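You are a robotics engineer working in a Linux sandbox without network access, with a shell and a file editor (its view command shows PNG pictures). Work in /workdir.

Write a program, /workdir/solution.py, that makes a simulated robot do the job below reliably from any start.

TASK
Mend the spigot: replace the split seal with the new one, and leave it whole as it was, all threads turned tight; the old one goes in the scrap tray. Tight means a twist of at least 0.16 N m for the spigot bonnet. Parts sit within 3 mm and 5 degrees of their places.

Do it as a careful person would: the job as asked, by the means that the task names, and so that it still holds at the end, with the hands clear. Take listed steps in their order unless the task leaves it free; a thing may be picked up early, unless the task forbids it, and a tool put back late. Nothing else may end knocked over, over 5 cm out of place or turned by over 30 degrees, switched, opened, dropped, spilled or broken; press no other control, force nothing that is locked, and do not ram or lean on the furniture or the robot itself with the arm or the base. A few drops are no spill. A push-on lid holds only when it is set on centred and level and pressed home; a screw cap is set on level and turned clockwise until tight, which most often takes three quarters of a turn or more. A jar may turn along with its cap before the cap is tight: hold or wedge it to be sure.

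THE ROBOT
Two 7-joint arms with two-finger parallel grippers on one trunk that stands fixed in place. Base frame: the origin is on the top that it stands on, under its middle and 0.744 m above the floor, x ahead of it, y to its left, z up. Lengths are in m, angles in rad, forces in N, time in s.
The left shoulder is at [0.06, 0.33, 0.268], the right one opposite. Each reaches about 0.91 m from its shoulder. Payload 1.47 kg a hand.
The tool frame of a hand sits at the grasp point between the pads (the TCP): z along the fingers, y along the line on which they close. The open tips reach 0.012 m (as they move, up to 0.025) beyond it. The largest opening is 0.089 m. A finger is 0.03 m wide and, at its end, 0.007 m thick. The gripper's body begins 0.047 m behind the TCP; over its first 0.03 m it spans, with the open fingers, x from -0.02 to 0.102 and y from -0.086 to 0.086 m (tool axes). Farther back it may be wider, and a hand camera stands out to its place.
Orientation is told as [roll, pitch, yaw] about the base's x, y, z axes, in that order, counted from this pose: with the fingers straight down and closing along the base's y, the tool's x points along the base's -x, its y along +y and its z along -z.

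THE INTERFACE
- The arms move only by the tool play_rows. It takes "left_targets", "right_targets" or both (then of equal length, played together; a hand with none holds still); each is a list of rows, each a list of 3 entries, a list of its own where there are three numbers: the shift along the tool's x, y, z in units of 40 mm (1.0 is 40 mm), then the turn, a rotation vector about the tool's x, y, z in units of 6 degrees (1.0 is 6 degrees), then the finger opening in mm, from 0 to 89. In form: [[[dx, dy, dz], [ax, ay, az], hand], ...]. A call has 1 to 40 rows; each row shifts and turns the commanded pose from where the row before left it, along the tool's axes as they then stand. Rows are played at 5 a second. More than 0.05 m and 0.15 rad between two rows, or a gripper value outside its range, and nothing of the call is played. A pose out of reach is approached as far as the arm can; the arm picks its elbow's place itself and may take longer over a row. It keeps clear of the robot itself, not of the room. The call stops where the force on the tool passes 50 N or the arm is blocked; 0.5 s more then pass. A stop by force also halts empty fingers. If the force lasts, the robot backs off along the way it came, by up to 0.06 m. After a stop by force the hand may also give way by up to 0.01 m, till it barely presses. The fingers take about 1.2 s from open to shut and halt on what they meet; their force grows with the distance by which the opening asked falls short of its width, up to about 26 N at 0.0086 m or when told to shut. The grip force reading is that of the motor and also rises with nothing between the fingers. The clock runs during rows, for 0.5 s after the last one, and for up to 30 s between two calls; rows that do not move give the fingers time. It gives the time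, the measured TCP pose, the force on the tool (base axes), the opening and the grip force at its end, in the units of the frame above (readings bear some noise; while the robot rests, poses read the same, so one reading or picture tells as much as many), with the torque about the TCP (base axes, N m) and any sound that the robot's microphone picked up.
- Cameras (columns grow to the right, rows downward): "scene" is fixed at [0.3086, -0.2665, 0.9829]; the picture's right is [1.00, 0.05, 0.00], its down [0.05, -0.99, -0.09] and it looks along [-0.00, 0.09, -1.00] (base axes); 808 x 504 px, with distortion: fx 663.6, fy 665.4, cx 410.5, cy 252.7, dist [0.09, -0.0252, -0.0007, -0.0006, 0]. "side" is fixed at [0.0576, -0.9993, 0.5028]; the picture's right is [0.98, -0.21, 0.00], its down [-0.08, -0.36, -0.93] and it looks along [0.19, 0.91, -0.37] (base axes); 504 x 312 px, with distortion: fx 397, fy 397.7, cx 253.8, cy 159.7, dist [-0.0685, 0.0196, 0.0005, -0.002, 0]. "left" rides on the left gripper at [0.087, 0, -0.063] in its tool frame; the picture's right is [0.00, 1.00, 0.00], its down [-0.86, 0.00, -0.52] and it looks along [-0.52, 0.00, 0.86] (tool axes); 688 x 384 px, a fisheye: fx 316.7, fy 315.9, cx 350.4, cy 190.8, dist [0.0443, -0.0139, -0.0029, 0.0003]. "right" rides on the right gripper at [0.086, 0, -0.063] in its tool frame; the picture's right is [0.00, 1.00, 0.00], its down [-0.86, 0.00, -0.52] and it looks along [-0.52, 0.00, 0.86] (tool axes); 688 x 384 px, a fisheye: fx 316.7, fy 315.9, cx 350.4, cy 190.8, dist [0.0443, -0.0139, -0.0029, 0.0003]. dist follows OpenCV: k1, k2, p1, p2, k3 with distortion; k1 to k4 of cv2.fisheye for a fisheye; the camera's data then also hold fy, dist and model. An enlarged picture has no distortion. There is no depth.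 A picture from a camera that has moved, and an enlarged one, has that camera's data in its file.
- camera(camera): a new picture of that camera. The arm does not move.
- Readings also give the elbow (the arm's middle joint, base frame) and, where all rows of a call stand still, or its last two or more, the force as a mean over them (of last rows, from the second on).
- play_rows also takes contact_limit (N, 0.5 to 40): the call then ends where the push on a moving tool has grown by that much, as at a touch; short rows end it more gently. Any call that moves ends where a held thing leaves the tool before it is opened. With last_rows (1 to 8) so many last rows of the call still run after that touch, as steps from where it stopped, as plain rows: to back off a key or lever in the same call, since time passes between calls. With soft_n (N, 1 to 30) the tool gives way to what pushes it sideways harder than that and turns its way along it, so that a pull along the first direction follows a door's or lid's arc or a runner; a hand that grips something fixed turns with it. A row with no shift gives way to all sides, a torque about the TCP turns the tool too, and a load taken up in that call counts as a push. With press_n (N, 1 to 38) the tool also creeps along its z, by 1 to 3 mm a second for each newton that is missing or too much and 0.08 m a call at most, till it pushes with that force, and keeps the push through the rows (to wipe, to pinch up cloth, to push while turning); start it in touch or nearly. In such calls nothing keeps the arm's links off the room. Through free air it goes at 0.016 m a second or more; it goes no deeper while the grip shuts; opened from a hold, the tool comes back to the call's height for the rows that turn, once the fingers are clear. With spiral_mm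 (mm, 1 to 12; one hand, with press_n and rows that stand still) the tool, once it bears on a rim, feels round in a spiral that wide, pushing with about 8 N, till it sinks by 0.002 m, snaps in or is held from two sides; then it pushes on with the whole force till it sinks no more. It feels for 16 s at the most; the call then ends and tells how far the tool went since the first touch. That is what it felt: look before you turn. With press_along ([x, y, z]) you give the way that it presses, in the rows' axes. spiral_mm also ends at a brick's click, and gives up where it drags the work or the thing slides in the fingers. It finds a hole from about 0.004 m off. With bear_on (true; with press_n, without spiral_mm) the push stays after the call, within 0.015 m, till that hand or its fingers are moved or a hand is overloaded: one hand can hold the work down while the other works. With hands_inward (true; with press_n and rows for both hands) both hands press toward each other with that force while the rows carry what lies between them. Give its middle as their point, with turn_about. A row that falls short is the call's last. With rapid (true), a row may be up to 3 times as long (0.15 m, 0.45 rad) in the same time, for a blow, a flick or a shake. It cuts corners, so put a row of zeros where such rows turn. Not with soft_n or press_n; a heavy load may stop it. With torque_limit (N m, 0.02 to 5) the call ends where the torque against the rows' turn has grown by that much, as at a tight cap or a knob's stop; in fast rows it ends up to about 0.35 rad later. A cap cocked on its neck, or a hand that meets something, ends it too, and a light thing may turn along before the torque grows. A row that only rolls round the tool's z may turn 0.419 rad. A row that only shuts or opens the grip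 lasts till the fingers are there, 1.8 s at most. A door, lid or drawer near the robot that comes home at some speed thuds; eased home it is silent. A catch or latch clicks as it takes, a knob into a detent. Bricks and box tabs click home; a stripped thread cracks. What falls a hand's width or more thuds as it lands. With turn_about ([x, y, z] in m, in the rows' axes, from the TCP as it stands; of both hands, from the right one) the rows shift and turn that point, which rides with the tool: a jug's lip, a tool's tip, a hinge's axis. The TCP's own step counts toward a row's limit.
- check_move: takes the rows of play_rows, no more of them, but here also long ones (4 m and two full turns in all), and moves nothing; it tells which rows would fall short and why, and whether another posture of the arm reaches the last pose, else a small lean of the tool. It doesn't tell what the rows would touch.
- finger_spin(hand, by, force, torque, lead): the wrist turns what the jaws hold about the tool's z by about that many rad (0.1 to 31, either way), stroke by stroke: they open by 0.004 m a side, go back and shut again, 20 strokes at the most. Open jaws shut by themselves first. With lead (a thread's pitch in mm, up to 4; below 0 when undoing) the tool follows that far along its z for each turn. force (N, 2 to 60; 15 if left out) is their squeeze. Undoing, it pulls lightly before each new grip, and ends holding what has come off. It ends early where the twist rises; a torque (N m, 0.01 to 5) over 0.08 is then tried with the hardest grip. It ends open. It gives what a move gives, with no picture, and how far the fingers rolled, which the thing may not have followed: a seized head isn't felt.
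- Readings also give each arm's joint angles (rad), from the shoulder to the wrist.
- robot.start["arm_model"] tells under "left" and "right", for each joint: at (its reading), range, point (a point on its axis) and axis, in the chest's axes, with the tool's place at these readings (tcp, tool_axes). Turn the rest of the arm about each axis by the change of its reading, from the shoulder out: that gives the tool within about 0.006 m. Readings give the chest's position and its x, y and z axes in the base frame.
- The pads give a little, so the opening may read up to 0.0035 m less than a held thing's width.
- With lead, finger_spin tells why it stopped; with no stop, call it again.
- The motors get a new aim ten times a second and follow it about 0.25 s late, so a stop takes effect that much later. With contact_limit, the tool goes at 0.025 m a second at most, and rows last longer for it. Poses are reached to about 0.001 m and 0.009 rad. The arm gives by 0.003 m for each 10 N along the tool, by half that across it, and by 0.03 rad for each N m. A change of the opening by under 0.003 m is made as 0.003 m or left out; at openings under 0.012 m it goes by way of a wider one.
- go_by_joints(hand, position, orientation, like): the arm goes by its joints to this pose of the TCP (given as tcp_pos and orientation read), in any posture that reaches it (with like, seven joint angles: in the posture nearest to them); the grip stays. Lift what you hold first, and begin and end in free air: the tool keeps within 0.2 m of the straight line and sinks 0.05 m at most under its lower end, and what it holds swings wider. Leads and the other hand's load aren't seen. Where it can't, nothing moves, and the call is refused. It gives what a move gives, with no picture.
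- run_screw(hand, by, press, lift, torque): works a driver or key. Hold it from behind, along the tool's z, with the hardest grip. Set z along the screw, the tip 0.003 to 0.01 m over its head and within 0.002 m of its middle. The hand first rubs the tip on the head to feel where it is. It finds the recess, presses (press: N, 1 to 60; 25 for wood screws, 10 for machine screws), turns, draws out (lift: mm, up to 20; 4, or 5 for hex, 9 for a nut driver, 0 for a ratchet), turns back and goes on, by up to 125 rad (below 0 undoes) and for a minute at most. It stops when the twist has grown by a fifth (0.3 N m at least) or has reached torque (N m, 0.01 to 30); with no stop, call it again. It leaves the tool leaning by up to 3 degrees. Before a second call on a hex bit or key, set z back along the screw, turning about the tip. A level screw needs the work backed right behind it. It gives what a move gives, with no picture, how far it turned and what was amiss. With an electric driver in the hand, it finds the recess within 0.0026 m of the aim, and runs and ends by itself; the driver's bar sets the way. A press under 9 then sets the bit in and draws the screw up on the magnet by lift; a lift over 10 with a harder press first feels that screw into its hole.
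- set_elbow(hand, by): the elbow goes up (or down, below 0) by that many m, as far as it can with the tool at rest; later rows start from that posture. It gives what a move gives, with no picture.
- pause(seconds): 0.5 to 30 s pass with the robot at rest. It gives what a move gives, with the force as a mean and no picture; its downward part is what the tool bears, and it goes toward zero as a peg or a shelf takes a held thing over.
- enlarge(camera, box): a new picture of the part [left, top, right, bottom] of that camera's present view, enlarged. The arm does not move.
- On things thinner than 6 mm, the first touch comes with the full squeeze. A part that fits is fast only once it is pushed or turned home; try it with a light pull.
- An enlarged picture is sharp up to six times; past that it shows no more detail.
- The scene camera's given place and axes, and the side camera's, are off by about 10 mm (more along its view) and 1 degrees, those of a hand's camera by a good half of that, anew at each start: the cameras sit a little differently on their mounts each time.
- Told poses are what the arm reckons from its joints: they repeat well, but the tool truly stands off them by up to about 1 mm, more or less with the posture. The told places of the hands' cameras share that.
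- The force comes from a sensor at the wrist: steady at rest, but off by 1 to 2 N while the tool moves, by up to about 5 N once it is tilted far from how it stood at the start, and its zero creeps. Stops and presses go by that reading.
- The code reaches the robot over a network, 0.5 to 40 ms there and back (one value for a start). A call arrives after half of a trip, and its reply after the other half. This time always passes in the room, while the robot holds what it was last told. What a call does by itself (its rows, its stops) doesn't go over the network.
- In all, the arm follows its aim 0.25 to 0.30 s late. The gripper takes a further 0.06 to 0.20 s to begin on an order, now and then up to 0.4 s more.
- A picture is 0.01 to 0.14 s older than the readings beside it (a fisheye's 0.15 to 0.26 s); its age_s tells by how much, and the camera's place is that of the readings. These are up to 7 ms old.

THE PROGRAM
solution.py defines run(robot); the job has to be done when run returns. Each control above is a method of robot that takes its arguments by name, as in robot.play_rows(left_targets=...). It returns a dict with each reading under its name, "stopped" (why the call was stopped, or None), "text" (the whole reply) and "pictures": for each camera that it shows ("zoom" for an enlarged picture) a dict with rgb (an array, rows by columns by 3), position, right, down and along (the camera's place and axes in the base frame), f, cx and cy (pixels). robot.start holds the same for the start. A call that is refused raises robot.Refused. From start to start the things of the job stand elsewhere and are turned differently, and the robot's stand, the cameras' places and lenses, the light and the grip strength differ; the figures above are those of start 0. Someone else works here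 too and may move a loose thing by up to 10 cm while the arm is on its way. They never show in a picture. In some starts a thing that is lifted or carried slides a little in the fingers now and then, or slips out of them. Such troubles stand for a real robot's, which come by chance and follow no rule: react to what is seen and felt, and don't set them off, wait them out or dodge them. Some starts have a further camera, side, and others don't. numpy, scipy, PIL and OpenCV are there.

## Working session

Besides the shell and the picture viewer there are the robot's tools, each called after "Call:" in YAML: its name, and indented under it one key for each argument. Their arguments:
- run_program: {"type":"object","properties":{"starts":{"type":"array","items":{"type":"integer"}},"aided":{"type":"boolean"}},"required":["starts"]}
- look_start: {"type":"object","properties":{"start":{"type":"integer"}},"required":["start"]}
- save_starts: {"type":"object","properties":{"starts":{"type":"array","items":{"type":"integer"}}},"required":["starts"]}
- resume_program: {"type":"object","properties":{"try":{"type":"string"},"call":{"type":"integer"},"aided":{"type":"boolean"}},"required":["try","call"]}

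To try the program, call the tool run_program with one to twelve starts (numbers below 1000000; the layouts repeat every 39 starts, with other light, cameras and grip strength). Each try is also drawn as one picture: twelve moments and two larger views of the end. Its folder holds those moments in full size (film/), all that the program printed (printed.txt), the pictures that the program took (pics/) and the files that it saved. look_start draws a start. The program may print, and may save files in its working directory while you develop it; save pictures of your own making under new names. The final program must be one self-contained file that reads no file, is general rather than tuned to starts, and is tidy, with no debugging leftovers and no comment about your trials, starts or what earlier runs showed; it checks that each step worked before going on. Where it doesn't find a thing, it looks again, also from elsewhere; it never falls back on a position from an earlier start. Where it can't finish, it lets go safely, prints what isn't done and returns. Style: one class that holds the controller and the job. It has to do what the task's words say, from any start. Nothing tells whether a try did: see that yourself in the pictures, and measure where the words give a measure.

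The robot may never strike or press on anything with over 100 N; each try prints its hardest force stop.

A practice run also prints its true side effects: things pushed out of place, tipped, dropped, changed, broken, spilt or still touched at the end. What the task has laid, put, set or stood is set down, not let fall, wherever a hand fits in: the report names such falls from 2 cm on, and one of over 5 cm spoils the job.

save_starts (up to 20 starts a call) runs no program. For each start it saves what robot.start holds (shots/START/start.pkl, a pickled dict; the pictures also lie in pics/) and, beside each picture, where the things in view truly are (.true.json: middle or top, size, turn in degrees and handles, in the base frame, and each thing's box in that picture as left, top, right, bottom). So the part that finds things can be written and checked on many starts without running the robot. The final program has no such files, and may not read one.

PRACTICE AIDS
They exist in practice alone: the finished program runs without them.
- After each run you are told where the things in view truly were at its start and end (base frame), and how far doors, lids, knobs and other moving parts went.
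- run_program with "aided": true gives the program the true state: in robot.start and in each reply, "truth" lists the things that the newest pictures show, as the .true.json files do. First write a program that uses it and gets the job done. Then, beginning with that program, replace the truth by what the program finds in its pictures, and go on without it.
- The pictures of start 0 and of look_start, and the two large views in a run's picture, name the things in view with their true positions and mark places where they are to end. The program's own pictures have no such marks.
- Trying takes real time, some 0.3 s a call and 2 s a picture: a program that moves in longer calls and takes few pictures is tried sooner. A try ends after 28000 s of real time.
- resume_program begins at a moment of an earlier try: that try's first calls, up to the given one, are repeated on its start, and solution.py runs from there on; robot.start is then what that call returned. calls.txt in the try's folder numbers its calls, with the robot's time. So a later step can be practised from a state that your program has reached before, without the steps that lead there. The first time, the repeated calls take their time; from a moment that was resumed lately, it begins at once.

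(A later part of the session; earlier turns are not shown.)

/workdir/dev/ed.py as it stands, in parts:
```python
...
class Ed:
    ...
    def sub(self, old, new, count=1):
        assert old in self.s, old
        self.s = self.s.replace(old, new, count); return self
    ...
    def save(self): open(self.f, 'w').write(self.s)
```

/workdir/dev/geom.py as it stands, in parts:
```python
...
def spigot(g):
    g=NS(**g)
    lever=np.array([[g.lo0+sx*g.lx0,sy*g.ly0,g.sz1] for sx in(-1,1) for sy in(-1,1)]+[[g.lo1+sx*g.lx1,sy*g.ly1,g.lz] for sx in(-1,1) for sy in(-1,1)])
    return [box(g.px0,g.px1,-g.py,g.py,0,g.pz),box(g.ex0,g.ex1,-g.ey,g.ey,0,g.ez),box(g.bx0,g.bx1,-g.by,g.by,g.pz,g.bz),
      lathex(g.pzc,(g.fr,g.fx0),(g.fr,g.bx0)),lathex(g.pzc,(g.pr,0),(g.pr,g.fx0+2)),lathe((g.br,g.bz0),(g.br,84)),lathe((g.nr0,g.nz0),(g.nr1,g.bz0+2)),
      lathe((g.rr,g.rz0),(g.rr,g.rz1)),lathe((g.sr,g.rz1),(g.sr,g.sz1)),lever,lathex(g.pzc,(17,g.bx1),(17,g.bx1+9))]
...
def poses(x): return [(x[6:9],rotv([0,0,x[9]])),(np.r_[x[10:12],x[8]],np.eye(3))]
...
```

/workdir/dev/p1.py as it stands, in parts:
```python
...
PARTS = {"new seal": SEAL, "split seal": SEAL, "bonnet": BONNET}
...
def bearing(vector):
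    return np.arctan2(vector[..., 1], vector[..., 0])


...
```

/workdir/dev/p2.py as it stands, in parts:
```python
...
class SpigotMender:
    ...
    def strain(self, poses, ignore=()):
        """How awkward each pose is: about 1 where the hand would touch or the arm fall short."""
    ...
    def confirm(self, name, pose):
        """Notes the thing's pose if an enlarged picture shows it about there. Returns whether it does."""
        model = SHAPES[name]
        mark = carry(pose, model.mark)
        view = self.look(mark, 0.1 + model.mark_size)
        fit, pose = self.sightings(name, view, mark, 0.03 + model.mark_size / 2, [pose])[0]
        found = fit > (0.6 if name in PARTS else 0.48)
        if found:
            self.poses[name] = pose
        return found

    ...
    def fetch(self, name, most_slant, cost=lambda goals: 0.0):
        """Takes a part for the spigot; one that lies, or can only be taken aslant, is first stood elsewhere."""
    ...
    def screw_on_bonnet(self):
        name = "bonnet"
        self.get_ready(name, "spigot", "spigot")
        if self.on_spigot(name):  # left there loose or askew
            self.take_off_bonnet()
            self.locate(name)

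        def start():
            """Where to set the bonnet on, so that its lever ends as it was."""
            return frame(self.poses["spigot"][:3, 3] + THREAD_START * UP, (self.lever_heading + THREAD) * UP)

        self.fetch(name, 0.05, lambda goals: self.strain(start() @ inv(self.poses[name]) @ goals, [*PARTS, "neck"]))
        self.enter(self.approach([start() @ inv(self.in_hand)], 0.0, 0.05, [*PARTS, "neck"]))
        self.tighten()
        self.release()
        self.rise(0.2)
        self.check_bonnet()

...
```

```bash
cd /workdir && cat dev/ed.py dev/mk.sh dev/sum.sh && cat dev/dbg.py && cat dev/h_zoom.py && cat tmp/tw.py
```

```text
import re
class Ed:
    def __init__(self, f): self.f = f; self.s = open(f).read()
    def sub(self, old, new, count=1):
        assert old in self.s, old
        self.s = self.s.replace(old, new, count); return self
    def method(self, name, new):
        m = re.search(r"    def %s\(.*?(?=\n    def |\n    # ---|\n\ndef run)" % name, self.s, re.S)
        assert m, name
        self.s = self.s[:m.start()] + (new.strip("\n") + "\n" + self.s[m.end():] if new else self.s[m.end() + 1:]); return self
    def function(self, name, new):
        m = re.search(r"^def %s\(.*?(?=\n\n\n|\n\Z)" % name, self.s, re.S | re.M)
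        assert m, name
        self.s = self.s[:m.start()] + new.strip("\n") + self.s[m.end():]; return self
    def save(self): open(self.f, 'w').write(self.s)
#!/bin/sh
cd /workdir; if [ "$1" = final ]; then cat dev/p1.py dev/p2.py > solution.py; else cat dev/p1.py dev/p2.py dev/dbg.py $1 > solution.py; fi; python -c "import ast;ast.parse(open('solution.py').read())" && python -m pyflakes solution.py 2>/dev/null; wc -l solution.py
#!/bin/sh
for r in "$@"; do echo "== $r"; python - "$r" <<'P'
import re,sys
L=open(sys.argv[1]+'/log.txt').read().split('\n'); o=[]
for l in L:
    if 'SPIGOT' in l: o.append('S'+' '.join((re.findall(r'ERR (\[.*?\])',l) or [''])[0].split())+' '+' '.join(l.split()[-2:]))
    elif ' hold ' in l: o.append('hold '+' '.join(l.split('slide')[1].replace('TRUE-shift','').split()))
    elif 'FINAL' in l: o.append(' '.join(l.split('bonnet')[1].split('ERR')[0].split()))
    elif '-> press' in l: o.append('p%.1f'%(1000*float(l.split()[-1])))
    elif '-> enter' in l: o.append('e'+l.split()[-1])
    elif '-> swivel' in l: a,b=map(float,re.findall(r'-?[\d.]+',l.split('range')[1])); o.append('sw%.1f'%(b-a))
    elif ' sight ' in l and 'r=0.3' not in l: o.append('z'+l.split('sight ')[1][0]+re.findall(r'\[([\d.]*)',l)[0])
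    elif l.startswith('!!') or 'Error' in l: o.append('\n'+l[:150]+'\n')
print(' | '.join(o))
P
done


# ===== debug wrapper
import time, traceback, pickle, functools
np.set_printoptions(precision=4, suppress=True, linewidth=220, legacy="1.25")
def log(*a):
    open("log.txt", "a").write(" ".join(str(x) for x in a) + "\n")
def mm(v): return (np.asarray(v) * 1000).round(1)
_fit = fit_edges
def fit_edges(views, arrange, spread, *a):
    x, share = _fit(views, arrange, spread, *a)
    if len(x) != 6: log("      fit", mm(x), round(share, 2))
    return x, share
class Dbg(SpigotMender):
    truth = {}; n = 0; views = []
    def call(self, control, **kw):
        try: r = super().call(control, **kw)
        except RuntimeError as e:
            log("   REFUSED", e); raise
        Dbg.n += 1
        for t in r.get("truth") or []:
            if "centre" in t: self.truth[t["name"]] = dict(t, at=Dbg.n)
        h = self.hand
        if control == "check_move":
            if "short" in r["text"]: log(f"   #{self.n} check", re.sub(r"(\d+), [\d, ]+", r"\1.. ", r["text"], 1)[:170])
        elif control not in ("camera", "enlarge"):
            opt = {k: v for k, v in kw.items() if "targets" not in k and k not in ("hand", "position", "orientation")}
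            st = self.stances_of(self.tool())[0]
            extra = " | ".join(l for l in r["text"].split("\n") if not l.startswith(("left_", "right_", "chest", "t:")) and "joints allow" not in l)
            extra = re.sub(r"stopped in row (\d+) \(\w+ hand\): (the force on the tool changed by as much as was asked|the torque grew by the amount asked)[^|]*", r"STOP\1 ", extra)
            log(f"   #{self.n} t={r['t']} n={len(kw.get(h + '_targets', []))} {opt or ''} xy={mm(st[:2])} h={mm(st[2] - self.table)} sw={st[3]:.2f} ln={norm(st[4:]):.2f} F={r[h + '_ft_force']} Tz={r[h + '_torque'][2]} gap={mm(r[h + '_finger_gap'])} gf={r[h + '_grasp_force']} {extra[:200]}")
        else:
            self.pic = next(iter(r["pictures"].values()))
        return r
    def tru(self, name):
        t = self.truth.get({"bonnet": "spigot bonnet", "tray": "scrap tray"}.get(name, name))
        return t if t and t["at"] == Dbg.n else None
    def err(self, name, pose):
        t = self.tru(name)
        if not t: return ""
        c = carry(pose, (PARTS[name].height / 2 if name in PARTS else 0.011) * UP)
        return f"ERR {mm(c - t['centre'])} yaw {np.degrees(wrap(bearing(pose[:3, 0]) - np.radians(t['yaw']))):.0f} truetilt {t.get('tilt')}"
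    def look(self, *a, **k):
        v = super().look(*a, **k)
        self.views.append(dict(n=self.n, pic={k: x for k, x in self.pic.items() if k != "rgb"}, key=int(self.pic["rgb"].sum()), tool=self.tool(), gap=float(self.read("finger_gap")), mount=inv(v.told) @ v.pose,
                               poses={k: p.copy() for k, p in self.poses.items()}, held=self.held, in_hand=self.in_hand, table=self.table, hand=self.hand, flipped=self.flipped, truth={k: t for k, t in self.truth.items() if t["at"] == Dbg.n}))
        return v
    def sightings(self, name, view, centre, radius, expected):
        t0 = time.time(); f = super().sightings(name, view, centre, radius, expected)
        self.views[-1].setdefault("asks", []).append((name, np.array(centre), radius, expected))
        log(f"   #{self.n} sight {name} r={radius}", [round(a, 2) for a, _ in f[:4]], *((mm(f[0][1][:3, 3]), "tilt", round(np.degrees(np.arccos(np.clip(f[0][1][2, 2], -1, 1)))), self.err(name, f[0][1])) if f else (self.tru(name),)), f"{time.time() - t0:.1f}s")
        return f
    def check_hold(self):
        before, name = self.in_hand, self.held
        slide = super().check_hold(); t = self.tru(name); mid = PARTS[name].height / 2 * UP
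        self.views[-1]["hold"] = True
        log(f"   #{self.n} hold {name} slide", mm(slide), *(("TRUE-shift", mm(carry(inv(self.tool()), t["centre"]) - carry(before, mid)), "tilt", t["tilt"]) if t else ()))
        return slide
    def measure(self, *a):
        out = super().measure(*a); self.fits.append(out); return out
    fits = []
    def check_bonnet(self):
        self.fits = []
        try: super().check_bonnet()
        finally:
            out = max(self.fits, key=lambda p: p[1])
            log(f"   #{self.n} FINAL bonnet dz", mm(out[0][2, 3] - self.table - BONNET.home), "dyaw", np.degrees(wrap(bearing(out[0][:3, 0]) - self.lever_heading)).round(1), "fit", round(out[1], 2), self.err("bonnet", out[0]))
    def measure_spigot(self):
        super().measure_spigot()
        log("   SPIGOT", mm(self.poses["spigot"][:3, 3]), self.err("bonnet", self.poses["bonnet"]), "mount", mm(self.mounts[self.hand][:3, 3]), self.hand, self.flipped)
    def feel_axis(self):
        super().feel_axis(); log("      axis", mm(self.poses["spigot"][:2, 3]))
def traced(name):
    def f(self, *a, **k):
        if name != "shows_on_spigot": log(name, *[x for x in a if isinstance(x, (str, int))])
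        try: out = getattr(SpigotMender, name)(self, *a, **k)
        except RuntimeError as e:
            log("!!", name, e); raise
        if out is not None and name in ("swivel_range", "choose_arm", "shows_on_spigot", "shows_in_tray", "press_stem"): log("   ->", name, np.round(np.array(out, float), 4))
        if name == "enter": log("   -> enter foot", mm(self.foot_height()))
        return out
    return f
for _n in "survey choose_arm locate pick_up set_down put_on_table swivel_range unscrew take_off_bonnet scrap_split_seal seat_new_seal screw_on_bonnet press_stem pull_seal tighten enter shows_on_spigot shows_in_tray put_in_tray".split():
    if hasattr(SpigotMender, _n): setattr(Dbg, _n, traced(_n))
def run(robot):
    m = Dbg(robot)
    try: m.run()
    except Exception:
        log(traceback.format_exc()); print(traceback.format_exc()[-200:])
    pickle.dump(dict(views=m.views, bare=m.bare, room=m.room, origin=None if m.cells is None else m.cells[0, 0], poses=m.poses, shoulders=m.shoulders), open("dbg.pkl", "wb"))

def _run(self):
    if not self.attempt(self.survey): return
    self.locate("tray")
    sp = self.poses["spigot"][:3, 3]; tr = self.poses["tray"][:3, 3]
    rng = np.random.default_rng(int(1000 * sp[0]) % 1000)
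    for point, h in ((tr, 0.3), (2 * tr - sp, 0.26), (self.poses["new seal"][:3, 3], 0.3)):
        try: self.hover(point, h, [rng.uniform(-2, 2)])
        except RuntimeError: continue
        view = self.look()
        todo = []
        for name in ("new seal", "split seal"):
            tried = []
            for fit, pose in self.sightings(name, view, point, 0.3, []):
                mark = carry(pose, SHAPES[name].mark)
                if fit > 0.38 and len(tried) < 2 and all(norm(mark - o) > 0.02 for o in tried):
                    tried.append(mark); todo.append((name, pose))
        keep = dict(self.poses)
        for name, pose in todo:
            self.confirm(name, pose); self.poses = dict(keep)
Dbg.run = _run
import re,sys
for r in sys.argv[1:]:
    s=open(r+'/log.txt').read()
    for part in s.split('\ntighten')[1:]:
        part,fin=part.split('FINAL')[0],(part.split('FINAL')+[''])[1].split('\n')[0]
        o=[]; prev=None; tot=0
        for l in part.split('\n'):
            m=re.search(r'n=(\d+) .*h=([\d.]+) sw=(-?[\d.]+) .*F=\[(.*?)\] Tz=(-?[\d.]+) gap=([\d.]+)',l)
            if not m: continue
            sw=float(m[3]); F=[float(x) for x in m[4].split(',')]
            if float(m[6])<45 and (prev is None or abs(sw-prev)>0.015):
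                d=0 if prev is None else prev-sw; tot+=d
                o.append(f"{m[5]}" if 0<d<0.06 else f"[{d:.2f} h{m[2]} F{(F[0]**2+F[1]**2)**.5:.0f},{F[2]:.0f} T{m[5]}]")
            prev=sw
        print(r[5:], fin[8:34], f'{tot:.2f}', ' '.join(o))
```

```bash
cd /workdir && cat > tmp/e.py <<'E'
import sys; sys.path.insert(0,'dev')
from ed import Ed
Ed('dev/p2.py').sub('''        self.fetch(name, 0.05, lambda goals: self.strain(start() @ inv(self.poses[name]) @ goals, [*PARTS, "neck"]))
''','''        def cost(goals):
            """A good grip lies on two of the bonnet's twelve flats and suits the arm at the spigot."""
            grips = inv(self.poses[name]) @ goals
            return 1.2 * abs(np.cos(6 * bearing(grips[:, :3, 1]))) + self.strain(start() @ grips, [*PARTS, "neck"])

        self.fetch(name, 0.05, cost)
''').save()
E
python tmp/e.py && dev/mk.sh
```

```text
1435 solution.py
```

Call:
run_program:
  starts: [13,12,19,22]
  aided: true

```text
start 13: the program ran to its end; ended at 330 s after 234 calls; force stops 0; side effects: none; picture: runs/026_start13/film.png
truly, at the start (base frame, m): new seal middle [0.287, -0.223, 0.019], turned 140.0 degrees; spigot bonnet middle [0.263, -0.124, 0.101], turned -77.0 degrees; scrap tray top [0.226, 0.002, 0.002], turned 127.0 degrees; leaflet middle [0.499, -0.053, 0.13], turned -84.0 degrees; scrap tray middle [0.226, 0.002, 0.009], turned -53.0 degrees
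truly, at the end (base frame, m): new seal middle [0.263, -0.124, 0.077], turned 159.0 degrees; spigot bonnet middle [0.263, -0.124, 0.101], turned -77.0 degrees; split seal middle [0.228, 0.003, 0.023], turned -73.0 degrees; scrap tray top [0.226, 0.002, 0.002], turned 127.0 degrees; scrap tray middle [0.226, 0.002, 0.009], turned -53.0 degrees; leaflet middle [0.499, -0.053, 0.13], turned -84.0 degrees; pump head middle [0.225, 0.226, 0.013], turned 13.0 degrees; portion ring middle [0.365, 0.196, 0.005], turned -77.0 degrees; collar nut middle [0.318, 0.267, 0.009], turned -77.0 degrees; pump plunger middle [0.414, 0.294, 0.05], turned -77.0 degrees
Trouble: the new seal is no longer where it was
The spigot is mended.

start 12: the program ran to its end; ended at 327 s after 223 calls; force stops 0; side effects: none; picture: runs/026_start12/film.png
truly, at the start (base frame, m): new seal middle [0.249, -0.344, 0.019], turned 51.0 degrees; spigot bonnet middle [0.235, -0.241, 0.101], turned -92.0 degrees; scrap tray top [0.224, -0.078, 0.001], turned 62.0 degrees; leaflet middle [0.461, -0.211, 0.13], turned -99.0 degrees; scrap tray middle [0.224, -0.078, 0.008], turned -118.0 degrees; portion ring middle [0.413, 0.044, 0.004], turned -92.0 degrees; pump head middle [0.285, 0.108, 0.012], turned -2.0 degrees; collar nut middle [0.386, 0.125, 0.009], turned -92.0 degrees; pump plunger middle [0.486, 0.127, 0.049], turned -92.0 degrees; syrup server middle [0.399, 0.255, 0.047], turned -92.0 degrees
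truly, at the end (base frame, m): new seal middle [0.235, -0.241, 0.077], turned 51.0 degrees; spigot bonnet middle [0.235, -0.241, 0.101], turned -90.0 degrees; split seal middle [0.225, -0.078, 0.023], turned -92.0 degrees; scrap tray top [0.224, -0.078, 0.001], turned 62.0 degrees; scrap tray middle [0.224, -0.078, 0.008], turned -118.0 degrees; leaflet middle [0.461, -0.211, 0.13], turned -99.0 degrees; pump head middle [0.285, 0.108, 0.012], turned -2.0 degrees; portion ring middle [0.413, 0.044, 0.004], turned -92.0 degrees; collar nut middle [0.386, 0.125, 0.009], turned -92.0 degrees; pump plunger middle [0.486, 0.127, 0.049], turned -92.0 degrees; valve ball middle [0.274, 0.238, 0.01], turned -92.0 degrees
The spigot is mended.

start 19: the program ran to its end; ended at 317 s after 220 calls; force stops 0; side effects: none; picture: runs/026_start19/film.png
truly, at the start (base frame, m): new seal middle [0.335, -0.231, 0.015], turned 8.0 degrees; spigot bonnet middle [0.228, -0.18, 0.097], turned -93.0 degrees; scrap tray top [0.305, -0.003, -0.003], turned 86.0 degrees; leaflet middle [0.552, -0.168, 0.126], turned -73.0 degrees; pump plunger middle [0.486, 0.182, 0.045], turned -93.0 degrees; portion ring middle [0.412, 0.101, 0.0], turned -93.0 degrees; scrap tray middle [0.305, -0.003, 0.004], turned -94.0 degrees; collar nut middle [0.386, 0.182, 0.005], turned -93.0 degrees; pump head middle [0.285, 0.167, 0.008], turned -3.0 degrees; leaflet middle [0.691, 0.297, 0.126], turned -93.0 degrees; syrup server middle [0.403, 0.311, 0.043], turned -93.0 degrees
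truly, at the end (base frame, m): new seal middle [0.228, -0.18, 0.073], turned 1.0 degrees; spigot bonnet middle [0.228, -0.18, 0.097], turned -94.0 degrees; split seal middle [0.303, -0.002, 0.019], turned -96.0 degrees; scrap tray top [0.305, -0.003, -0.003], turned 86.0 degrees; scrap tray middle [0.305, -0.003, 0.004], turned -94.0 degrees; portion ring middle [0.412, 0.101, 0.0], turned -93.0 degrees; pump head middle [0.285, 0.167, 0.008], turned -3.0 degrees; collar nut middle [0.386, 0.182, 0.005], turned -93.0 degrees; leaflet middle [0.552, -0.168, 0.126], turned -73.0 degrees; pump plunger middle [0.486, 0.182, 0.045], turned -93.0 degrees; valve ball middle [0.277, 0.298, 0.006], turned -93.0 degrees; syrup server middle [0.403, 0.311, 0.043], turned -93.0 degrees; ball rest middle [0.278, 0.318, -0.003], turned -93.0 degrees; valve ball middle [0.279, 0.338, 0.006], turned -93.0 degrees
Trouble: the split seal slipped out of the fingers
The spigot is mended.

start 22: the program ran to its end; ended at 318 s after 216 calls; force stops 0; side effects: none; picture: runs/026_start22/film.png
truly, at the start (base frame, m): new seal middle [0.203, -0.098, 0.016], turned 17.0 degrees; spigot bonnet middle [0.26, -0.17, 0.098], turned -86.0 degrees; scrap tray top [0.177, -0.01, -0.001], turned 83.0 degrees; leaflet middle [0.555, -0.125, 0.127], turned -85.0 degrees; portion ring middle [0.41, 0.131, 0.002], turned -86.0 degrees; pump plunger middle [0.474, 0.221, 0.047], turned -86.0 degrees; scrap tray middle [0.177, -0.01, 0.006], turned -97.0 degrees; collar nut middle [0.374, 0.209, 0.006], turned -86.0 degrees
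truly, at the end (base frame, m): new seal middle [0.26, -0.17, 0.074], turned -51.0 degrees; spigot bonnet middle [0.26, -0.17, 0.098], turned -84.0 degrees; split seal middle [0.178, -0.009, 0.02], turned -60.0 degrees; scrap tray top [0.177, -0.01, -0.001], turned 83.0 degrees; scrap tray middle [0.177, -0.01, 0.006], turned -97.0 degrees; pump head middle [0.276, 0.182, 0.01], turned 4.0 degrees; portion ring middle [0.41, 0.131, 0.002], turned -86.0 degrees; collar nut middle [0.374, 0.209, 0.006], turned -86.0 degrees; letter tile middle [0.22, 0.695, 0.002], turned -84.0 degrees; valve ball middle [0.252, 0.31, 0.008], turned -86.0 degrees; letter tile middle [0.293, 0.7, 0.002], turned -81.0 degrees; leaflet middle [0.555, -0.125, 0.127], turned -85.0 degrees
The spigot is mended.
```

```bash
cd /workdir && dev/sum.sh runs/026*; python tmp/tw.py runs/026*; grep -n -B12 -A25 'slipped' runs/026_start19/log.txt | cut -c1-230 | head -70
```

```text
== runs/026_start12
S[0.7 0.2 0.3] left False | zn0.83 | sw4.8 | p0.1 | zt0.92 | p-0.2 | zt0.89 | zt0.89 | zt0.92 | zn0.86 | zn0.83 | hold 1.8 [ 1.5 -0.2 -0.3] tilt 1 | e75.9 | p-0.2 | zb0.89 | zb0.97 | hold 4.0 [1.6 0.3 3.9] tilt 1 | e78.1 | sw4.8 | dz -0.0 dyaw 1.2 fit 0.97 | zt0.96
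== runs/026_start13
S[0.5 0.1 2.6] left False | zn0.89 | sw4.8 | p-1.8 | zt0.86 | p-0.1 | zt0.83 | zt0.9 | zt0.88 | zn0.81 | zn0.23 | 
!! pick_up the new seal is no longer where it was
 | 
!! seat_new_seal the new seal is no longer where it was
 | zn0.88 | zn0.91 | hold -0.0 [-1.5 -0.1 -0.1] tilt 1 | e77.7 | p-0.1 | zb0.95 | zb0.95 | hold -0.0 [1.1 0.3 0.2] tilt 0 | e78.5 | sw4.7 | dz 0.8 dyaw -1.1 fit 0.92 | zt0.98
== runs/026_start19
S[-0.3 -0.1 0.5] left False | zn0.72 | sw4.8 | p-0.0 | zt0.73 | p0.1 | zt0.88 | 
!! put_in_tray the split seal slipped out of the fingers
 | 
!! scrap_split_seal the split seal slipped out of the fingers
 | zt0.7 | zn0.41 | zn0.75 | zn0.61 | hold -0.0 [ 0.5 0.4 -0.1] tilt 1 | e76.5 | p0.1 | zb0.89 | zb0.99 | hold 0.0 [-0.2 0.4 0.5] tilt 0 | e78.9 | sw4.7 | dz -0.4 dyaw -0.8 fit 0.92 | zt0.92
== runs/026_start22
S[-0.6 -0.4 0. ] right False | zn0.86 | sw4.8 | p0.1 | zt0.88 | p0.0 | zt0.58 | zt0.77 | zt0.6 | zn0.89 | zn0.91 | hold -0.0 [-0.2 0.1 -0.8] tilt 1 | e74.5 | p-0.2 | zb0.93 | zb0.87 | hold -0.0 [ 0.9 -0.3 -0.3] tilt 0 | e78.6 | sw4.7 | dz 0.3 dyaw 1.6 fit 0.94 | zt0.97
026_start12 dz -0.0 dyaw 1.2 fit 0.97  18.03 [0.00 h109.2 F2,4 T0.04] [4.81 h103.2 F3,-0 T0.03] [4.80 h101.4 F0,-0 T-0.04] [4.80 h100.2 F0,-0 T-0.04] [2.65 h99.2 F0,-0 T-0.04] [0.83 h98.9 F1,0 T-0.13] 0.22 0.22 0.24 0.27 0.28
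026_start13 dz 0.8 dyaw -1.1 fit 0.92  18.03 [0.00 h105.8 F4,6 T0.01] [4.65 h103.4 F1,0 T0.02] [4.65 h102.7 F1,0 T-0.03] [4.65 h101.2 F1,-0 T-0.01] [3.09 h99.8 F1,-0 T-0.04] [0.84 h99.6 F1,0 T-0.14] 0.24 0.25 0.28 0.29 0.29
026_start19 dz -0.4 dyaw -0.8 fit 0.92 18.19 [0.00 h106.6 F3,6 T0.04] [4.66 h103.6 F3,-0 T0.02] [4.65 h102.7 F1,-0 T-0.03] [4.65 h100.9 F1,-0 T-0.02] [3.25 h100.2 F1,3 T0.05] [0.88 h99.9 F0,0 T-0.21] 0.26 0.26 0.29 0.3
026_start22 dz 0.3 dyaw 1.6 fit 0.94 E 17.99 [0.00 h105.9 F2,3 T0.04] [4.66 h104.5 F0,1 T0.0] [4.66 h103.1 F0,0 T-0.04] [4.64 h102.1 F1,0 T-0.04] [3.05 h101.1 F0,0 T0.01] [0.84 h100.8 F0,0 T-0.21] 0.23 0.21 0.24 0.28 0.29
95-   #91 t=140.1 n=4  xy=[ 227.3 -179.7] h=112.7 sw=1.20 ln=0.00 F=[0.6, -3.2, -11.9] Tz=0.0 gap=11.7 gf=27.1 
96-   #92 t=141.4 n=4  xy=[ 227.4 -179.4] h=115.6 sw=1.20 ln=0.01 F=[-0.2, -2.9, -14.3] Tz=0.0 gap=11.7 gf=26.6 
97-   #93 t=142.8 n=4  xy=[ 228.  -181.8] h=127.1 sw=1.20 ln=0.00 F=[-0.6, 2.4, -8.6] Tz=0.0 gap=11.7 gf=27.4 
98-   #94 t=144.1 n=4  xy=[ 228.3 -182.1] h=134.6 sw=1.20 ln=0.00 F=[-0.4, 0.5, -2.3] Tz=0.0 gap=11.7 gf=26.2 
99-   #95 t=145.5 n=4  xy=[ 228.1 -182. ] h=139.0 sw=1.20 ln=0.00 F=[-0.3, 0.4, -0.2] Tz=0.0 gap=11.7 gf=26.9 
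100-   #97 t=147.0 n=5  xy=[ 228.  -181.9] h=175.1 sw=1.20 ln=0.00 F=[-0.3, 0.1, -0.3] Tz=0.0 gap=11.7 gf=26.9 
101-put_in_tray
102-locate tray
103-   #99 t=149.2 n=8  xy=[304.6  -0.6] h=199.6 sw=1.05 ln=0.00 F=[-0.2, 0.3, -0.3] Tz=0.0 gap=11.7 gf=27.0 
104-   #100 sight tray r=0.3 [0.77, 0.62, 0.55, 0.45] [306.2  -2.5  -6.5] tilt 0 ERR [1.2 0.5 0.5] yaw 180 truetilt 0 0.1s
105-   #101 sight tray r=0.075 [0.88, 0.64, 0.64, 0.48] [304.   -2.9  -6.5] tilt 0 ERR [-1.   0.1  0.5] yaw 180 truetilt 0 0.1s
106-   #103 t=151.1 n=5  xy=[303.1  -2.4] h=117.3 sw=1.05 ln=0.00 F=[-0.3, 0.5, -0.3] Tz=0.0 gap=0.0 gf=20.5 stopped in row 5 (left hand): the held thing left the tool; the commanded pose is now the measured one
107:!! put_in_tray the split seal slipped out of the fingers
108:!! scrap_split_seal the split seal slipped out of the fingers
109-   #104 t=152.6 n=3  xy=[303.1  -2.4] h=117.2 sw=1.05 ln=0.00 F=[-0.2, 0.4, -0.3] Tz=0.0 gap=15.9 gf=0.1 
110-   #106 t=154.4 n=6  xy=[302.6  -2.6] h=175.2 sw=1.06 ln=0.00 F=[0.0, 0.3, -0.1] Tz=-0.01 gap=15.9 gf=0.0 
111-scrap_split_seal
112-locate tray
113-   #108 t=155.6 n=3  xy=[303.4  -2.8] h=199.6 sw=1.05 ln=0.00 F=[-0.2, 0.3, 0.0] Tz=0.0 gap=15.9 gf=0.0 
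114-   #109 sight tray r=0.3 [0.77, 0.7, 0.61, 0.36] [304.3  -2.2  -6.5] tilt 0 ERR [-0.7  0.8  0.5] yaw -180 truetilt 0 0.1s
115-   #110 sight tray r=0.075 [0.7, 0.65, 0.64, 0.43] [304.3  -1.8  -6.5] tilt 0 ERR [-0.7  1.2  0.5] yaw 178 truetilt 0 0.1s
116-shows_in_tray
117-   -> shows_in_tray 1.0
118-seat_new_seal
119-locate new seal
120-   #113 t=158.4 n=9  xy=[ 334.4 -229.3] h=199.6 sw=1.05 ln=0.00 F=[-0.3, 0.4, -0.1] Tz=0.0 gap=15.9 gf=0.0 
121-   #114 sight new seal r=0.3 [0.67, 0.65, 0.65, 0.37] [ 259.3 -246.7    3. ] tilt 86 ERR [-74.8   5.8 -10.5] yaw 79 truetilt 0 1.3s
122-   #115 sight new seal r=0.04 [0.41, 0.41, 0.37, 0.21] [ 258.  -248.1    3. ] tilt 86 ERR [-76.3   4.4 -10.5] yaw 80 truetilt 0 0.5s
123-   #116 sight new seal r=0.04 [0.75, 0.74, 0.28, 0.25] [ 334.1 -230.5   -6.5] tilt 0 ERR [-0.9  0.5  0. ] yaw -8 truetilt 0 0.5s
124-choose_arm new seal spigot spigot
125-   -> choose_arm 0.0
126-pick_up new seal
127-   #117 t=162.4 n=3  xy=[ 334.3 -229.4] h=199.8 sw=1.05 ln=0.00 F=[-0.3, 0.5, -0.3] Tz=0.0 gap=32.1 gf=0.1 
128-   #119 t=164.2 n=6  xy=[ 334.2 -230.5] h=93.2 sw=0.72 ln=0.00 F=[-0.4, 0.5, -0.3] Tz=0.0 gap=32.1 gf=0.0 
129-   #120 sight new seal r=0.04 [0.61, 0.6, 0.29, 0.29] [ 334.7 -230.9   -6.5] tilt 0 ERR [-0.3  0.1  0. ] yaw -8 truetilt 0 0.5s
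130-   #121 t=167.3 n=10 {'contact_limit': 6} xy=[ 334.3 -231.1] h=53.8 sw=0.72 ln=0.00 F=[-0.1, 0.4, -0.1] Tz=0.0 gap=32.1 gf=0.0 
131-   #122 t=169.1 n=3  xy=[ 334.5 -230.9] h=54.0 sw=0.72 ln=0.00 F=[-0.1, 0.4, -0.3] Tz=0.01 gap=11.7 gf=26.9 
132-   #124 t=171.8 n=11  xy=[ 334.9 -231.5] h=175.4 sw=0.72 ln=0.00 F=[-0.3, 0.5, -0.2] Tz=0.0 gap=11.7 gf=26.9 
133-   #126 t=173.6 n=6  xy=[ 227.6 -180.4] h=172.9 sw=0.73 ln=0.00 F=[-0.4, 0.2, -0.2] Tz=0.0 gap=11.7 gf=27.0 
```

```bash
cd /workdir && cat tmp/t5.py | head -40; python tmp/t5.py 026_19:120:n 026_19:116:n 026_19:115:n 026_22:100:t; grep -n "sight tray" runs/026_start22/log.txt | cut -c1-150
```

```text
exec(open('/workdir/dev/off.py').read())
ims=[]; W=int(os.environ.get('W',300)); C=1500//W
for spec in sys.argv[1:]:
    run, n, name = spec.split(':'); n=int(n); name={'n':'new seal','s':'split seal','b':'bonnet','t':'tray'}[name]
    for m, view, v in load('runs/'+run.replace('_','_start'), lambda v: v['n']==n):
        t = v['truth'].get(TN.get(name,name))
        _, centre, radius, *exp = [a for a in v['asks'] if a[0]==name][0]
        exp = exp[0] if exp else [m.poses[name]] if name in m.poses and not m.on_spigot(name) else []
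        f = m.sightings(name, view, centre, radius, exp); print(spec, [(round(a,2), mm(p[:3,3])) for a,p in f[:1]], t and (t['centre'], t['tilt']))
        pose = f[0][1] if f else frame(t['centre'])
        mid = carry(pose, 0.02*UP) if 'TRUE' not in os.environ else np.array(t['centre'])
        size = (0.2 if name=='tray' else 0.07)*view.focal[0]/norm(mid-view.pose[:3,3]); s = W/size
        c = (project(view, carry(inv(view.pose), mid))*s).astype(int)
        img = draw(view, SHAPES[name], pose, m.in_front(view,name), s=s)
        img = np.pad(img, ((500,500),(500,500),(0,0)))[c[1]+500-W//2:c[1]+500+W//2, c[0]+500-W//2:c[0]+500+W//2].copy()
        cv2.putText(img, f"{spec} {f[0][0] if f else 0:.2f}", (4,14), 0, 0.5, (255,0,0)); ims.append(img)
while len(ims)%C and len(ims)>C: ims.append(0*ims[0])
Image.fromarray(np.vstack([np.hstack(ims[i:i+C]) for i in range(0,len(ims),C)])).save('tmp/m.png')
026_19:120:n [(0.61, array([ 334.7, -230.9,   -6.5]))] ([0.335, -0.231, 0.015], 0)
026_19:116:n [(0.75, array([ 334.1, -230.5,   -6.5]))] ([0.335, -0.231, 0.015], 0)
026_19:115:n [(0.41, array([ 258. , -248.1,    3. ]))] ([0.335, -0.231, 0.015], 0)
75:   #73 sight tray r=0.3 [0.98, 0.97, 0.47, 0.43] [176.2 -11.1  -5.9] tilt 0 ERR [-0.8 -1.1 -0.9] yaw 179 truetilt 0 0.1s
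76:   #74 sight tray r=0.075 [0.88] [176.8 -10.9  -5.9] tilt 0 ERR [-0.2 -0.9 -0.9] yaw 179 truetilt 0 0.0s
102:   #97 sight tray r=0.3 [0.67, 0.66, 0.55, 0.46] [176.6 -10.9  -5.9] tilt 0 ERR [-0.4 -0.9 -0.9] yaw 179 truetilt 0 0.1s
103:   #98 sight tray r=0.075 [0.58, 0.56, 0.54, 0.44] [177.4 -10.2  -5.9] tilt 0 ERR [ 0.4 -0.2 -0.9] yaw 180 truetilt 0 0.1s
105:   #101 sight tray r=0.075 [0.77, 0.59, 0.54, 0.42] [178.1  -9.6  -5.9] tilt 0 ERR [ 1.1  0.4 -0.9] yaw 179 truetilt 0 0.1s
113:   #109 sight tray r=0.3 [0.69, 0.66, 0.58, 0.43] [177.1 -10.   -5.9] tilt 0 ERR [ 0.1 -0.  -0.9] yaw 180 truetilt 0 0.1s
114:   #110 sight tray r=0.075 [0.6, 0.57, 0.55, 0.43] [177.  -10.3  -5.9] tilt 0 ERR [ 0.  -0.3 -0.9] yaw -180 truetilt 0 0.1s
227:   #212 sight tray r=0.3 [0.72, 0.72, 0.65, 0.33] [176.  -10.9  -5.9] tilt 0 ERR [-1.  -0.9 -0.9] yaw 179 truetilt 0 0.1s
228:   #213 sight tray r=0.075 [0.97] [175.6 -11.4  -5.9] tilt 0 ERR [-1.4 -1.4 -0.9] yaw 179 truetilt 0 0.0s
```

View /workdir/tmp/m.png

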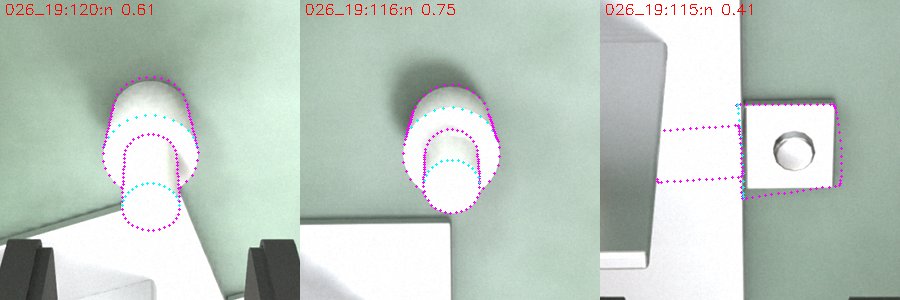

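```bash
cd /workdir && cat > tmp/e.py <<'E'
import sys; sys.path.insert(0,'dev')
from ed import Ed
Ed('dev/p2.py').sub('''        found = fit > (0.6 if name in PARTS else 0.48)
''','''        unmoved = name in self.poses and abs(pose - self.poses[name])[:3, 2:].max() < 0.003
        found = fit > (0.48 if unmoved or name == "tray" else 0.6)
''').save()
E
python tmp/e.py && dev/mk.sh
```

```text
1436 solution.py
```

Call:
run_program:
  starts: [20,21,23,24,25,26]
  aided: true

```text
start 20: the program ran to its end; ended at 529 s after 344 calls; force stops 0; side effects: none; picture: runs/027_start20/film.png
truly, at the start (base frame, m): new seal middle [0.234, -0.289, 0.02], turned 48.0 degrees; spigot bonnet middle [0.246, -0.185, 0.102], turned -88.0 degrees; scrap tray top [0.21, -0.01, 0.003], turned 73.0 degrees; scrap tray middle [0.21, -0.01, 0.01], turned -107.0 degrees; portion ring middle [0.406, 0.111, 0.006], turned -88.0 degrees; leaflet middle [0.611, -0.174, 0.132], turned -88.0 degrees; pump head middle [0.275, 0.167, 0.014], turned 2.0 degrees; collar nut middle [0.374, 0.19, 0.01], turned -88.0 degrees
truly, at the end (base frame, m): new seal middle [0.246, -0.185, 0.078], turned 55.0 degrees; spigot bonnet middle [0.246, -0.185, 0.102], turned -87.0 degrees; split seal middle [0.21, -0.011, 0.024], turned -68.0 degrees; scrap tray top [0.21, -0.01, 0.003], turned 73.0 degrees; scrap tray middle [0.21, -0.01, 0.01], turned -107.0 degrees; pump head middle [0.275, 0.167, 0.014], turned 2.0 degrees; portion ring middle [0.406, 0.111, 0.006], turned -88.0 degrees; collar nut middle [0.374, 0.19, 0.01], turned -88.0 degrees; valve ball middle [0.255, 0.296, 0.012], turned -88.0 degrees; pump plunger middle [0.474, 0.198, 0.051],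 turned -88.0 degrees; ball rest middle [0.255, 0.316, 0.003], turned -88.0 degrees
Trouble: the split seal slipped out of the fingers
Trouble: the bonnet does not sit as it did before
The spigot is mended.

start 21: the program ran to its end; ended at 337 s after 228 calls; force stops 0; side effects: none; picture: runs/027_start21/film.png
truly, at the start (base frame, m): new seal middle [0.089, -0.121, 0.013], turned 76.0 degrees; spigot bonnet middle [0.18, -0.14, 0.094], turned -84.0 degrees; scrap tray top [0.214, 0.03, -0.005], turned 116.0 degrees; leaflet middle [0.431, -0.085, 0.124], turned -89.0 degrees; scrap tray middle [0.214, 0.03, 0.002], turned -64.0 degrees; portion ring middle [0.319, 0.166, -0.002], turned -84.0 degrees
truly, at the end (base frame, m): new seal middle [0.179, -0.14, 0.07], turned 83.0 degrees; spigot bonnet middle [0.18, -0.14, 0.094], turned -83.0 degrees; split seal middle [0.216, 0.03, 0.017], turned -72.0 degrees; scrap tray top [0.214, 0.03, -0.005], turned 116.0 degrees; scrap tray middle [0.214, 0.03, 0.002], turned -64.0 degrees; leaflet middle [0.431, -0.085, 0.124], turned -89.0 degrees; portion ring middle [0.319, 0.166, -0.002], turned -84.0 degrees; pump head middle [0.184, 0.213, 0.006], turned 6.0 degrees; collar nut middle [0.281, 0.243, 0.003], turned -84.0 degrees; pump plunger middle [0.38, 0.258, 0.043], turned -84.0 degrees; valve ball middle [0.156, 0.34, 0.004], turned -84.0 degrees; syrup server middle [0.278, 0.373, 0.041], turned -84.0 degrees; ball rest middle [0.154, 0.36, -0.005], turned -84.0 degrees
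The spigot is mended.

start 23: the program ran to its end; ended at 330 s after 239 calls; force stops 0; side effects: none; picture: runs/027_start23/film.png
truly, at the start (base frame, m): new seal middle [0.22, -0.273, 0.02], turned -19.0 degrees; spigot bonnet middle [0.212, -0.157, 0.102], turned -84.0 degrees; scrap tray top [0.272, -0.024, 0.003], turned 67.0 degrees; leaflet middle [0.544, -0.098, 0.132], turned -97.0 degrees; scrap tray middle [0.272, -0.024, 0.01], turned -113.0 degrees; portion ring middle [0.351, 0.149, 0.006], turned -84.0 degrees
truly, at the end (base frame, m): spigot bonnet middle [0.212, -0.157, 0.102], turned -86.0 degrees; split seal middle [0.273, -0.023, 0.024], turned -48.0 degrees; scrap tray top [0.272, -0.024, 0.003], turned 67.0 degrees; scrap tray middle [0.272, -0.024, 0.01], turned -113.0 degrees; portion ring middle [0.351, 0.149, 0.006], turned -84.0 degrees; leaflet middle [0.544, -0.098, 0.132], turned -97.0 degrees; pump head middle [0.216, 0.196, 0.014], turned 6.0 degrees; collar nut middle [0.314, 0.225, 0.01], turned -84.0 degrees; pump plunger middle [0.413, 0.24, 0.051], turned -84.0 degrees
The spigot is mended.

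start 24: the program ran to its end; ended at 326 s after 224 calls; force stops 0; side effects: none; picture: runs/027_start24/film.png
truly, at the start (base frame, m): new seal middle [0.261, -0.307, 0.015], turned 156.0 degrees; spigot bonnet middle [0.243, -0.145, 0.097], turned -82.0 degrees; scrap tray top [0.149, -0.202, -0.003], turned 16.0 degrees; leaflet middle [0.47, -0.108, 0.126], turned -83.0 degrees; portion ring middle [0.369, 0.167, 0.0], turned -82.0 degrees; pump plunger middle [0.425, 0.261, 0.045], turned -82.0 degrees
truly, at the end (base frame, m): new seal middle [0.243, -0.145, 0.073], turned 156.0 degrees; spigot bonnet middle [0.243, -0.145, 0.097], turned -81.0 degrees; split seal middle [0.148, -0.202, 0.019], turned -70.0 degrees; scrap tray top [0.149, -0.202, -0.003], turned 16.0 degrees; scrap tray middle [0.149, -0.202, 0.004], turned -164.0 degrees; leaflet middle [0.47, -0.108, 0.126], turned -83.0 degrees
The spigot is mended.

start 25: the program ran to its end; ended at 380 s after 259 calls; force stops 0; side effects: none; picture: runs/027_start25/film.png
truly, at the start (base frame, m): new seal middle [0.173, -0.278, 0.018], turned -54.0 degrees; spigot bonnet middle [0.208, -0.178, 0.1], turned -92.0 degrees; scrap tray top [0.133, -0.052, 0.001], turned 72.0 degrees; leaflet middle [0.445, -0.181, 0.129], turned -93.0 degrees; portion ring middle [0.388, 0.105, 0.004], turned -92.0 degrees; pump plunger middle [0.461, 0.188, 0.049], turned -92.0 degrees; collar nut middle [0.361, 0.187, 0.008], turned -92.0 degrees; scrap tray middle [0.133, -0.052, 0.008], turned -108.0 degrees; pump head middle [0.261, 0.17, 0.012], turned -2.0 degrees
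truly, at the end (base frame, m): new seal middle [0.208, -0.178, 0.076], turned -32.0 degrees; spigot bonnet middle [0.208, -0.178, 0.1], turned -94.0 degrees; split seal middle [0.133, -0.052, 0.022], turned -89.0 degrees; scrap tray top [0.133, -0.052, 0.001], turned 72.0 degrees; scrap tray middle [0.133, -0.052, 0.008], turned -108.0 degrees; pump head middle [0.261, 0.17, 0.012], turned -2.0 degrees; leaflet middle [0.445, -0.181, 0.129], turned -93.0 degrees; portion ring middle [0.388, 0.105, 0.004], turned -92.0 degrees; collar nut middle [0.361, 0.187, 0.008], turned -92.0 degrees
Trouble: the new seal is no longer where it was
The spigot is mended.

start 26: the program ran to its end; ended at 353 s after 239 calls; force stops 0; side effects: none; picture: runs/027_start26/film.png
truly, at the start (base frame, m): new seal middle [0.292, -0.325, 0.018], turned 91.0 degrees; spigot bonnet middle [0.237, -0.173, 0.1], turned -87.0 degrees; scrap tray top [0.112, -0.106, 0.0], turned 68.0 degrees; leaflet middle [0.491, -0.146, 0.129], turned -77.0 degrees; portion ring middle [0.39, 0.126, 0.003], turned -87.0 degrees; pump plunger middle [0.455, 0.215, 0.048], turned -87.0 degrees; collar nut middle [0.356, 0.204, 0.008], turned -87.0 degrees; pump head middle [0.257, 0.179, 0.011], turned 3.0 degrees
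truly, at the end (base frame, m): new seal middle [0.237, -0.173, 0.076], turned 91.0 degrees; spigot bonnet middle [0.237, -0.173, 0.1], turned -86.0 degrees; split seal middle [0.113, -0.106, 0.022], turned -93.0 degrees; scrap tray top [0.112, -0.106, 0.0], turned 67.0 degrees; scrap tray middle [0.112, -0.106, 0.007], turned -113.0 degrees; leaflet middle [0.491, -0.146, 0.129], turned -77.0 degrees; pump head middle [0.257, 0.179, 0.011], turned 3.0 degrees
The spigot is mended.
```

```bash
cd /workdir && dev/sum.sh runs/027*; python tmp/tw.py runs/027*; grep -n -B3 -A3 'left the tool' runs/027_start20/log.txt | cut -c1-230 | head -70
```

```text
== runs/027_start20
S[-0.3 0.6 0.5] left False | zn0.89 | sw4.7 | p0.2 | zt0.92 | p0.1 | zt0.97 | zt0.7 | 
!! set_down the split seal slipped out of the fingers
 | 
!! put_in_tray the split seal slipped out of the fingers
 | 
!! scrap_split_seal the split seal slipped out of the fingers
 | zt0.98 | zn0.79 | zn0.89 | hold 0.0 [ 0. 0.8 -0.8] tilt 1 | e57.9 | p-0.1 | zb0.98 | zb0.94 | hold -0.0 [ 0.1 0.4 -0.2] tilt 0 | e78.3 | sw4.8 | dz -1.3 dyaw 0.9 fit 0.41 | 
!! screw_on_bonnet the bonnet does not sit as it did before
 | sw4.7 | zb0.92 | zb0.92 | hold 4.2 [-0. 0.3 4.8] tilt 0 | e79.4 | sw4.8 | dz -1.1 dyaw 0.8 fit 0.77 | zt0.56
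== runs/027_start21
S[ 0.2 -0. 1.5] left False | zn0.86 | sw4.7 | p0.1 | zt0.9 | p0.1 | zt0.88 | zt0.88 | zt0.89 | zn0.89 | zn0.87 | hold 0.0 [0.4 0.1 0.7] tilt 0 | e77.4 | p-0.2 | zb0.92 | zb0.93 | hold -0.0 [0.5 0.2 0.4] tilt 0 | e78.5 | sw4.8 | dz -0.3 dyaw 1.0 fit 0.93 | zt0.76
== runs/027_start23
S[-0.8 0.2 0.5] left False | zn0.82 | sw4.8 | p0.3 | zt0.92 | p0.0 | zt0.83 | zt0.71 | zt0.92 | zn0.81 | zn0.85 | hold 0.0 [0.3 0.2 0.1] tilt 0 | e57.8 | p-0.1 | zb0.93 | zb0.98 | hold -0.0 [0.3 0. 0. ] tilt 0 | e78.8 | sw4.7 | dz -0.1 dyaw -1.8 fit 0.93 | zt0.81
== runs/027_start24
S[-0.2 0.3 0.7] left False | zn0.97 | sw4.8 | p0.2 | zt0.89 | p0.0 | zt0.9 | zt0.72 | zt0.92 | zn0.89 | zn0.84 | hold -0.0 [ 0.1 1.1 -0.5] tilt 1 | e75.9 | p0.2 | zb0.94 | zb0.98 | hold -0.0 [-0.5 -0.3 1.1] tilt 1 | e78.7 | sw4.7 | dz -0.1 dyaw 1.1 fit 0.66 | zt0.94
== runs/027_start25
S[-0.1 -0.3 0.8] left False | zn0.88 | sw4.7 | p0.2 | zt0.86 | p-0.1 | zt0.96 | zt0.87 | zt0.81 | zn0.93 | zn0.3 | 
!! pick_up the new seal is no longer where it was
 | 
!! seat_new_seal the new seal is no longer where it was
 | zn0.69 | zn0.69 | zn0.83 | zn0.87 | hold 0.0 [0.5 0.2 0.9] tilt 1 | e77.1 | p0.1 | zb0.96 | zb0.79 | hold -0.0 [1.1 0. 0.3] tilt 0 | e78.5 | sw4.7 | dz -0.2 dyaw -1.9 fit 0.95 | zt0.9
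== runs/027_start26
S[ 0.2 0. -0.1] left False | zn0.52 | zn0.81 | sw4.7 | p0.1 | zt0.93 | p0.2 | zt0.96 | zt0.88 | zt0.95 | zn0.71 | zn0.9 | hold -0.0 [0.1 0. 0.3] tilt 1 | e58.1 | p-0.6 | zb0.95 | zb0.94 | hold -0.0 [ 0.5 -0. -0.8] tilt 0 | e78.6 | sw4.7 | dz -0.2 dyaw 1.3 fit 0.87 | zt0.93
027_start20 dz -1.3 dyaw 0.9 fit 0.41  17.99 [0.00 h105.5 F2,2 T0.03] [4.80 h103.4 F0,-0 T-0.05] [4.80 h101.8 F0,-0 T-0.04] [4.80 h100.4 F1,-0 T-0.04] [2.60 h98.9 F1,0 T-0.04] [0.83 h98.6 F1,0 T-0.14] 0.21 0.2 0.25 0.26 0.27 0.28
027_start20 dz -1.1 dyaw 0.8 fit 0.77  17.95 [0.00 h110.3 F2,4 T0.03] [4.79 h105.3 F1,-0 T-0.04] [4.79 h103.1 F1,-0 T0.0] [4.80 h101.5 F3,1 T0.04] [2.60 h100.6 F1,-0 T-0.04] [0.85 h100.3 F1,-0 T-0.21] 0.23 0.23 0.26 0.25
027_start21 dz -0.3 dyaw 1.0 fit 0.93  17.99 [0.00 h105.5 F2,5 T0.03] [4.80 h103.3 F3,1 T0.03] [4.81 h102.0 F3,2 T0.03] [4.81 h101.0 F0,1 T-0.02] [2.60 h100.5 F0,0 T-0.05] [0.80 h100.2 F0,0 T-0.02] 0.17 0.2 0.22 0.26 0.25 0.28
027_start23 dz -0.1 dyaw -1.8 fit 0.93 17.99 [0.00 h106.6 F1,3 T0.03] [4.65 h104.6 F1,0 T-0.03] [4.66 h103.1 F0,0 T-0.03] [4.65 h101.4 F1,1 T-0.04] [3.05 h100.6 F1,0 T-0.05] [0.83 h100.3 F0,1 T-0.17] 0.22 0.22 0.27 0.28 0.28
027_start24 dz -0.1 dyaw 1.1 fit 0.66  18.06 [0.00 h106.3 F2,4 T0.05] [4.65 h103.8 F0,0 T-0.03] [4.66 h102.8 F3,0 T0.02] [4.66 h102.3 F3,0 T0.04] [3.10 h101.0 F1,0 T-0.02] [0.82 h100.7 F1,0 T-0.15] 0.22 0.23 0.26 0.28 0.27 0.29
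027_start25 dz -0.2 dyaw -1.9 fit 0.95 17.98 [0.00 h104.6 F2,4 T0.04] [4.65 h103.7 F2,0 T-0.04] [4.65 h103.0 F1,0 T-0.04] [4.65 h101.5 F0,-0 T-0.03] [3.06 h100.9 F4,-1 T0.03] [0.88 h100.6 F1,-0 T-0.15] 0.26 0.27 0.3
027_start26 dz -0.2 dyaw 1.3 fit 0.87  18.00 [0.00 h106.2 F4,6 T0.05] [4.66 h103.2 F0,0 T-0.02] [4.66 h102.4 F1,-1 T0.01] [4.65 h100.7 F0,-0 T-0.01] [3.04 h99.4 F1,-0 T-0.03] [0.83 h99.2 F1,-0 T-0.15] 0.22 0.24 0.27 0.29 0.29 0.31
112-   #106 t=158.1 n=5  xy=[209.3  -9.9] h=117.9 sw=1.40 ln=0.00 F=[-0.1, 0.1, 0.1] Tz=0.0 gap=11.5 gf=27.8 
113-   #107 sight tray r=0.075 [0.7, 0.7, 0.56, 0.46] [212.  -10.2  -1.4] tilt 0 ERR [ 2.  -0.2 -0.4] yaw 180 truetilt 0 0.1s
114-set_down
115:   #108 t=161.0 n=11 {'contact_limit': 6} xy=[209.4  -9.9] h=75.9 sw=1.40 ln=0.00 F=[0.0, 0.0, -0.3] Tz=0.0 gap=0.0 gf=20.8 stopped in row 11 (left hand): the held thing left the tool; the commanded pose is now the measured on
116-!! set_down the split seal slipped out of the fingers
117-!! put_in_tray the split seal slipped out of the fingers
118-!! scrap_split_seal the split seal slipped out of the fingers
```

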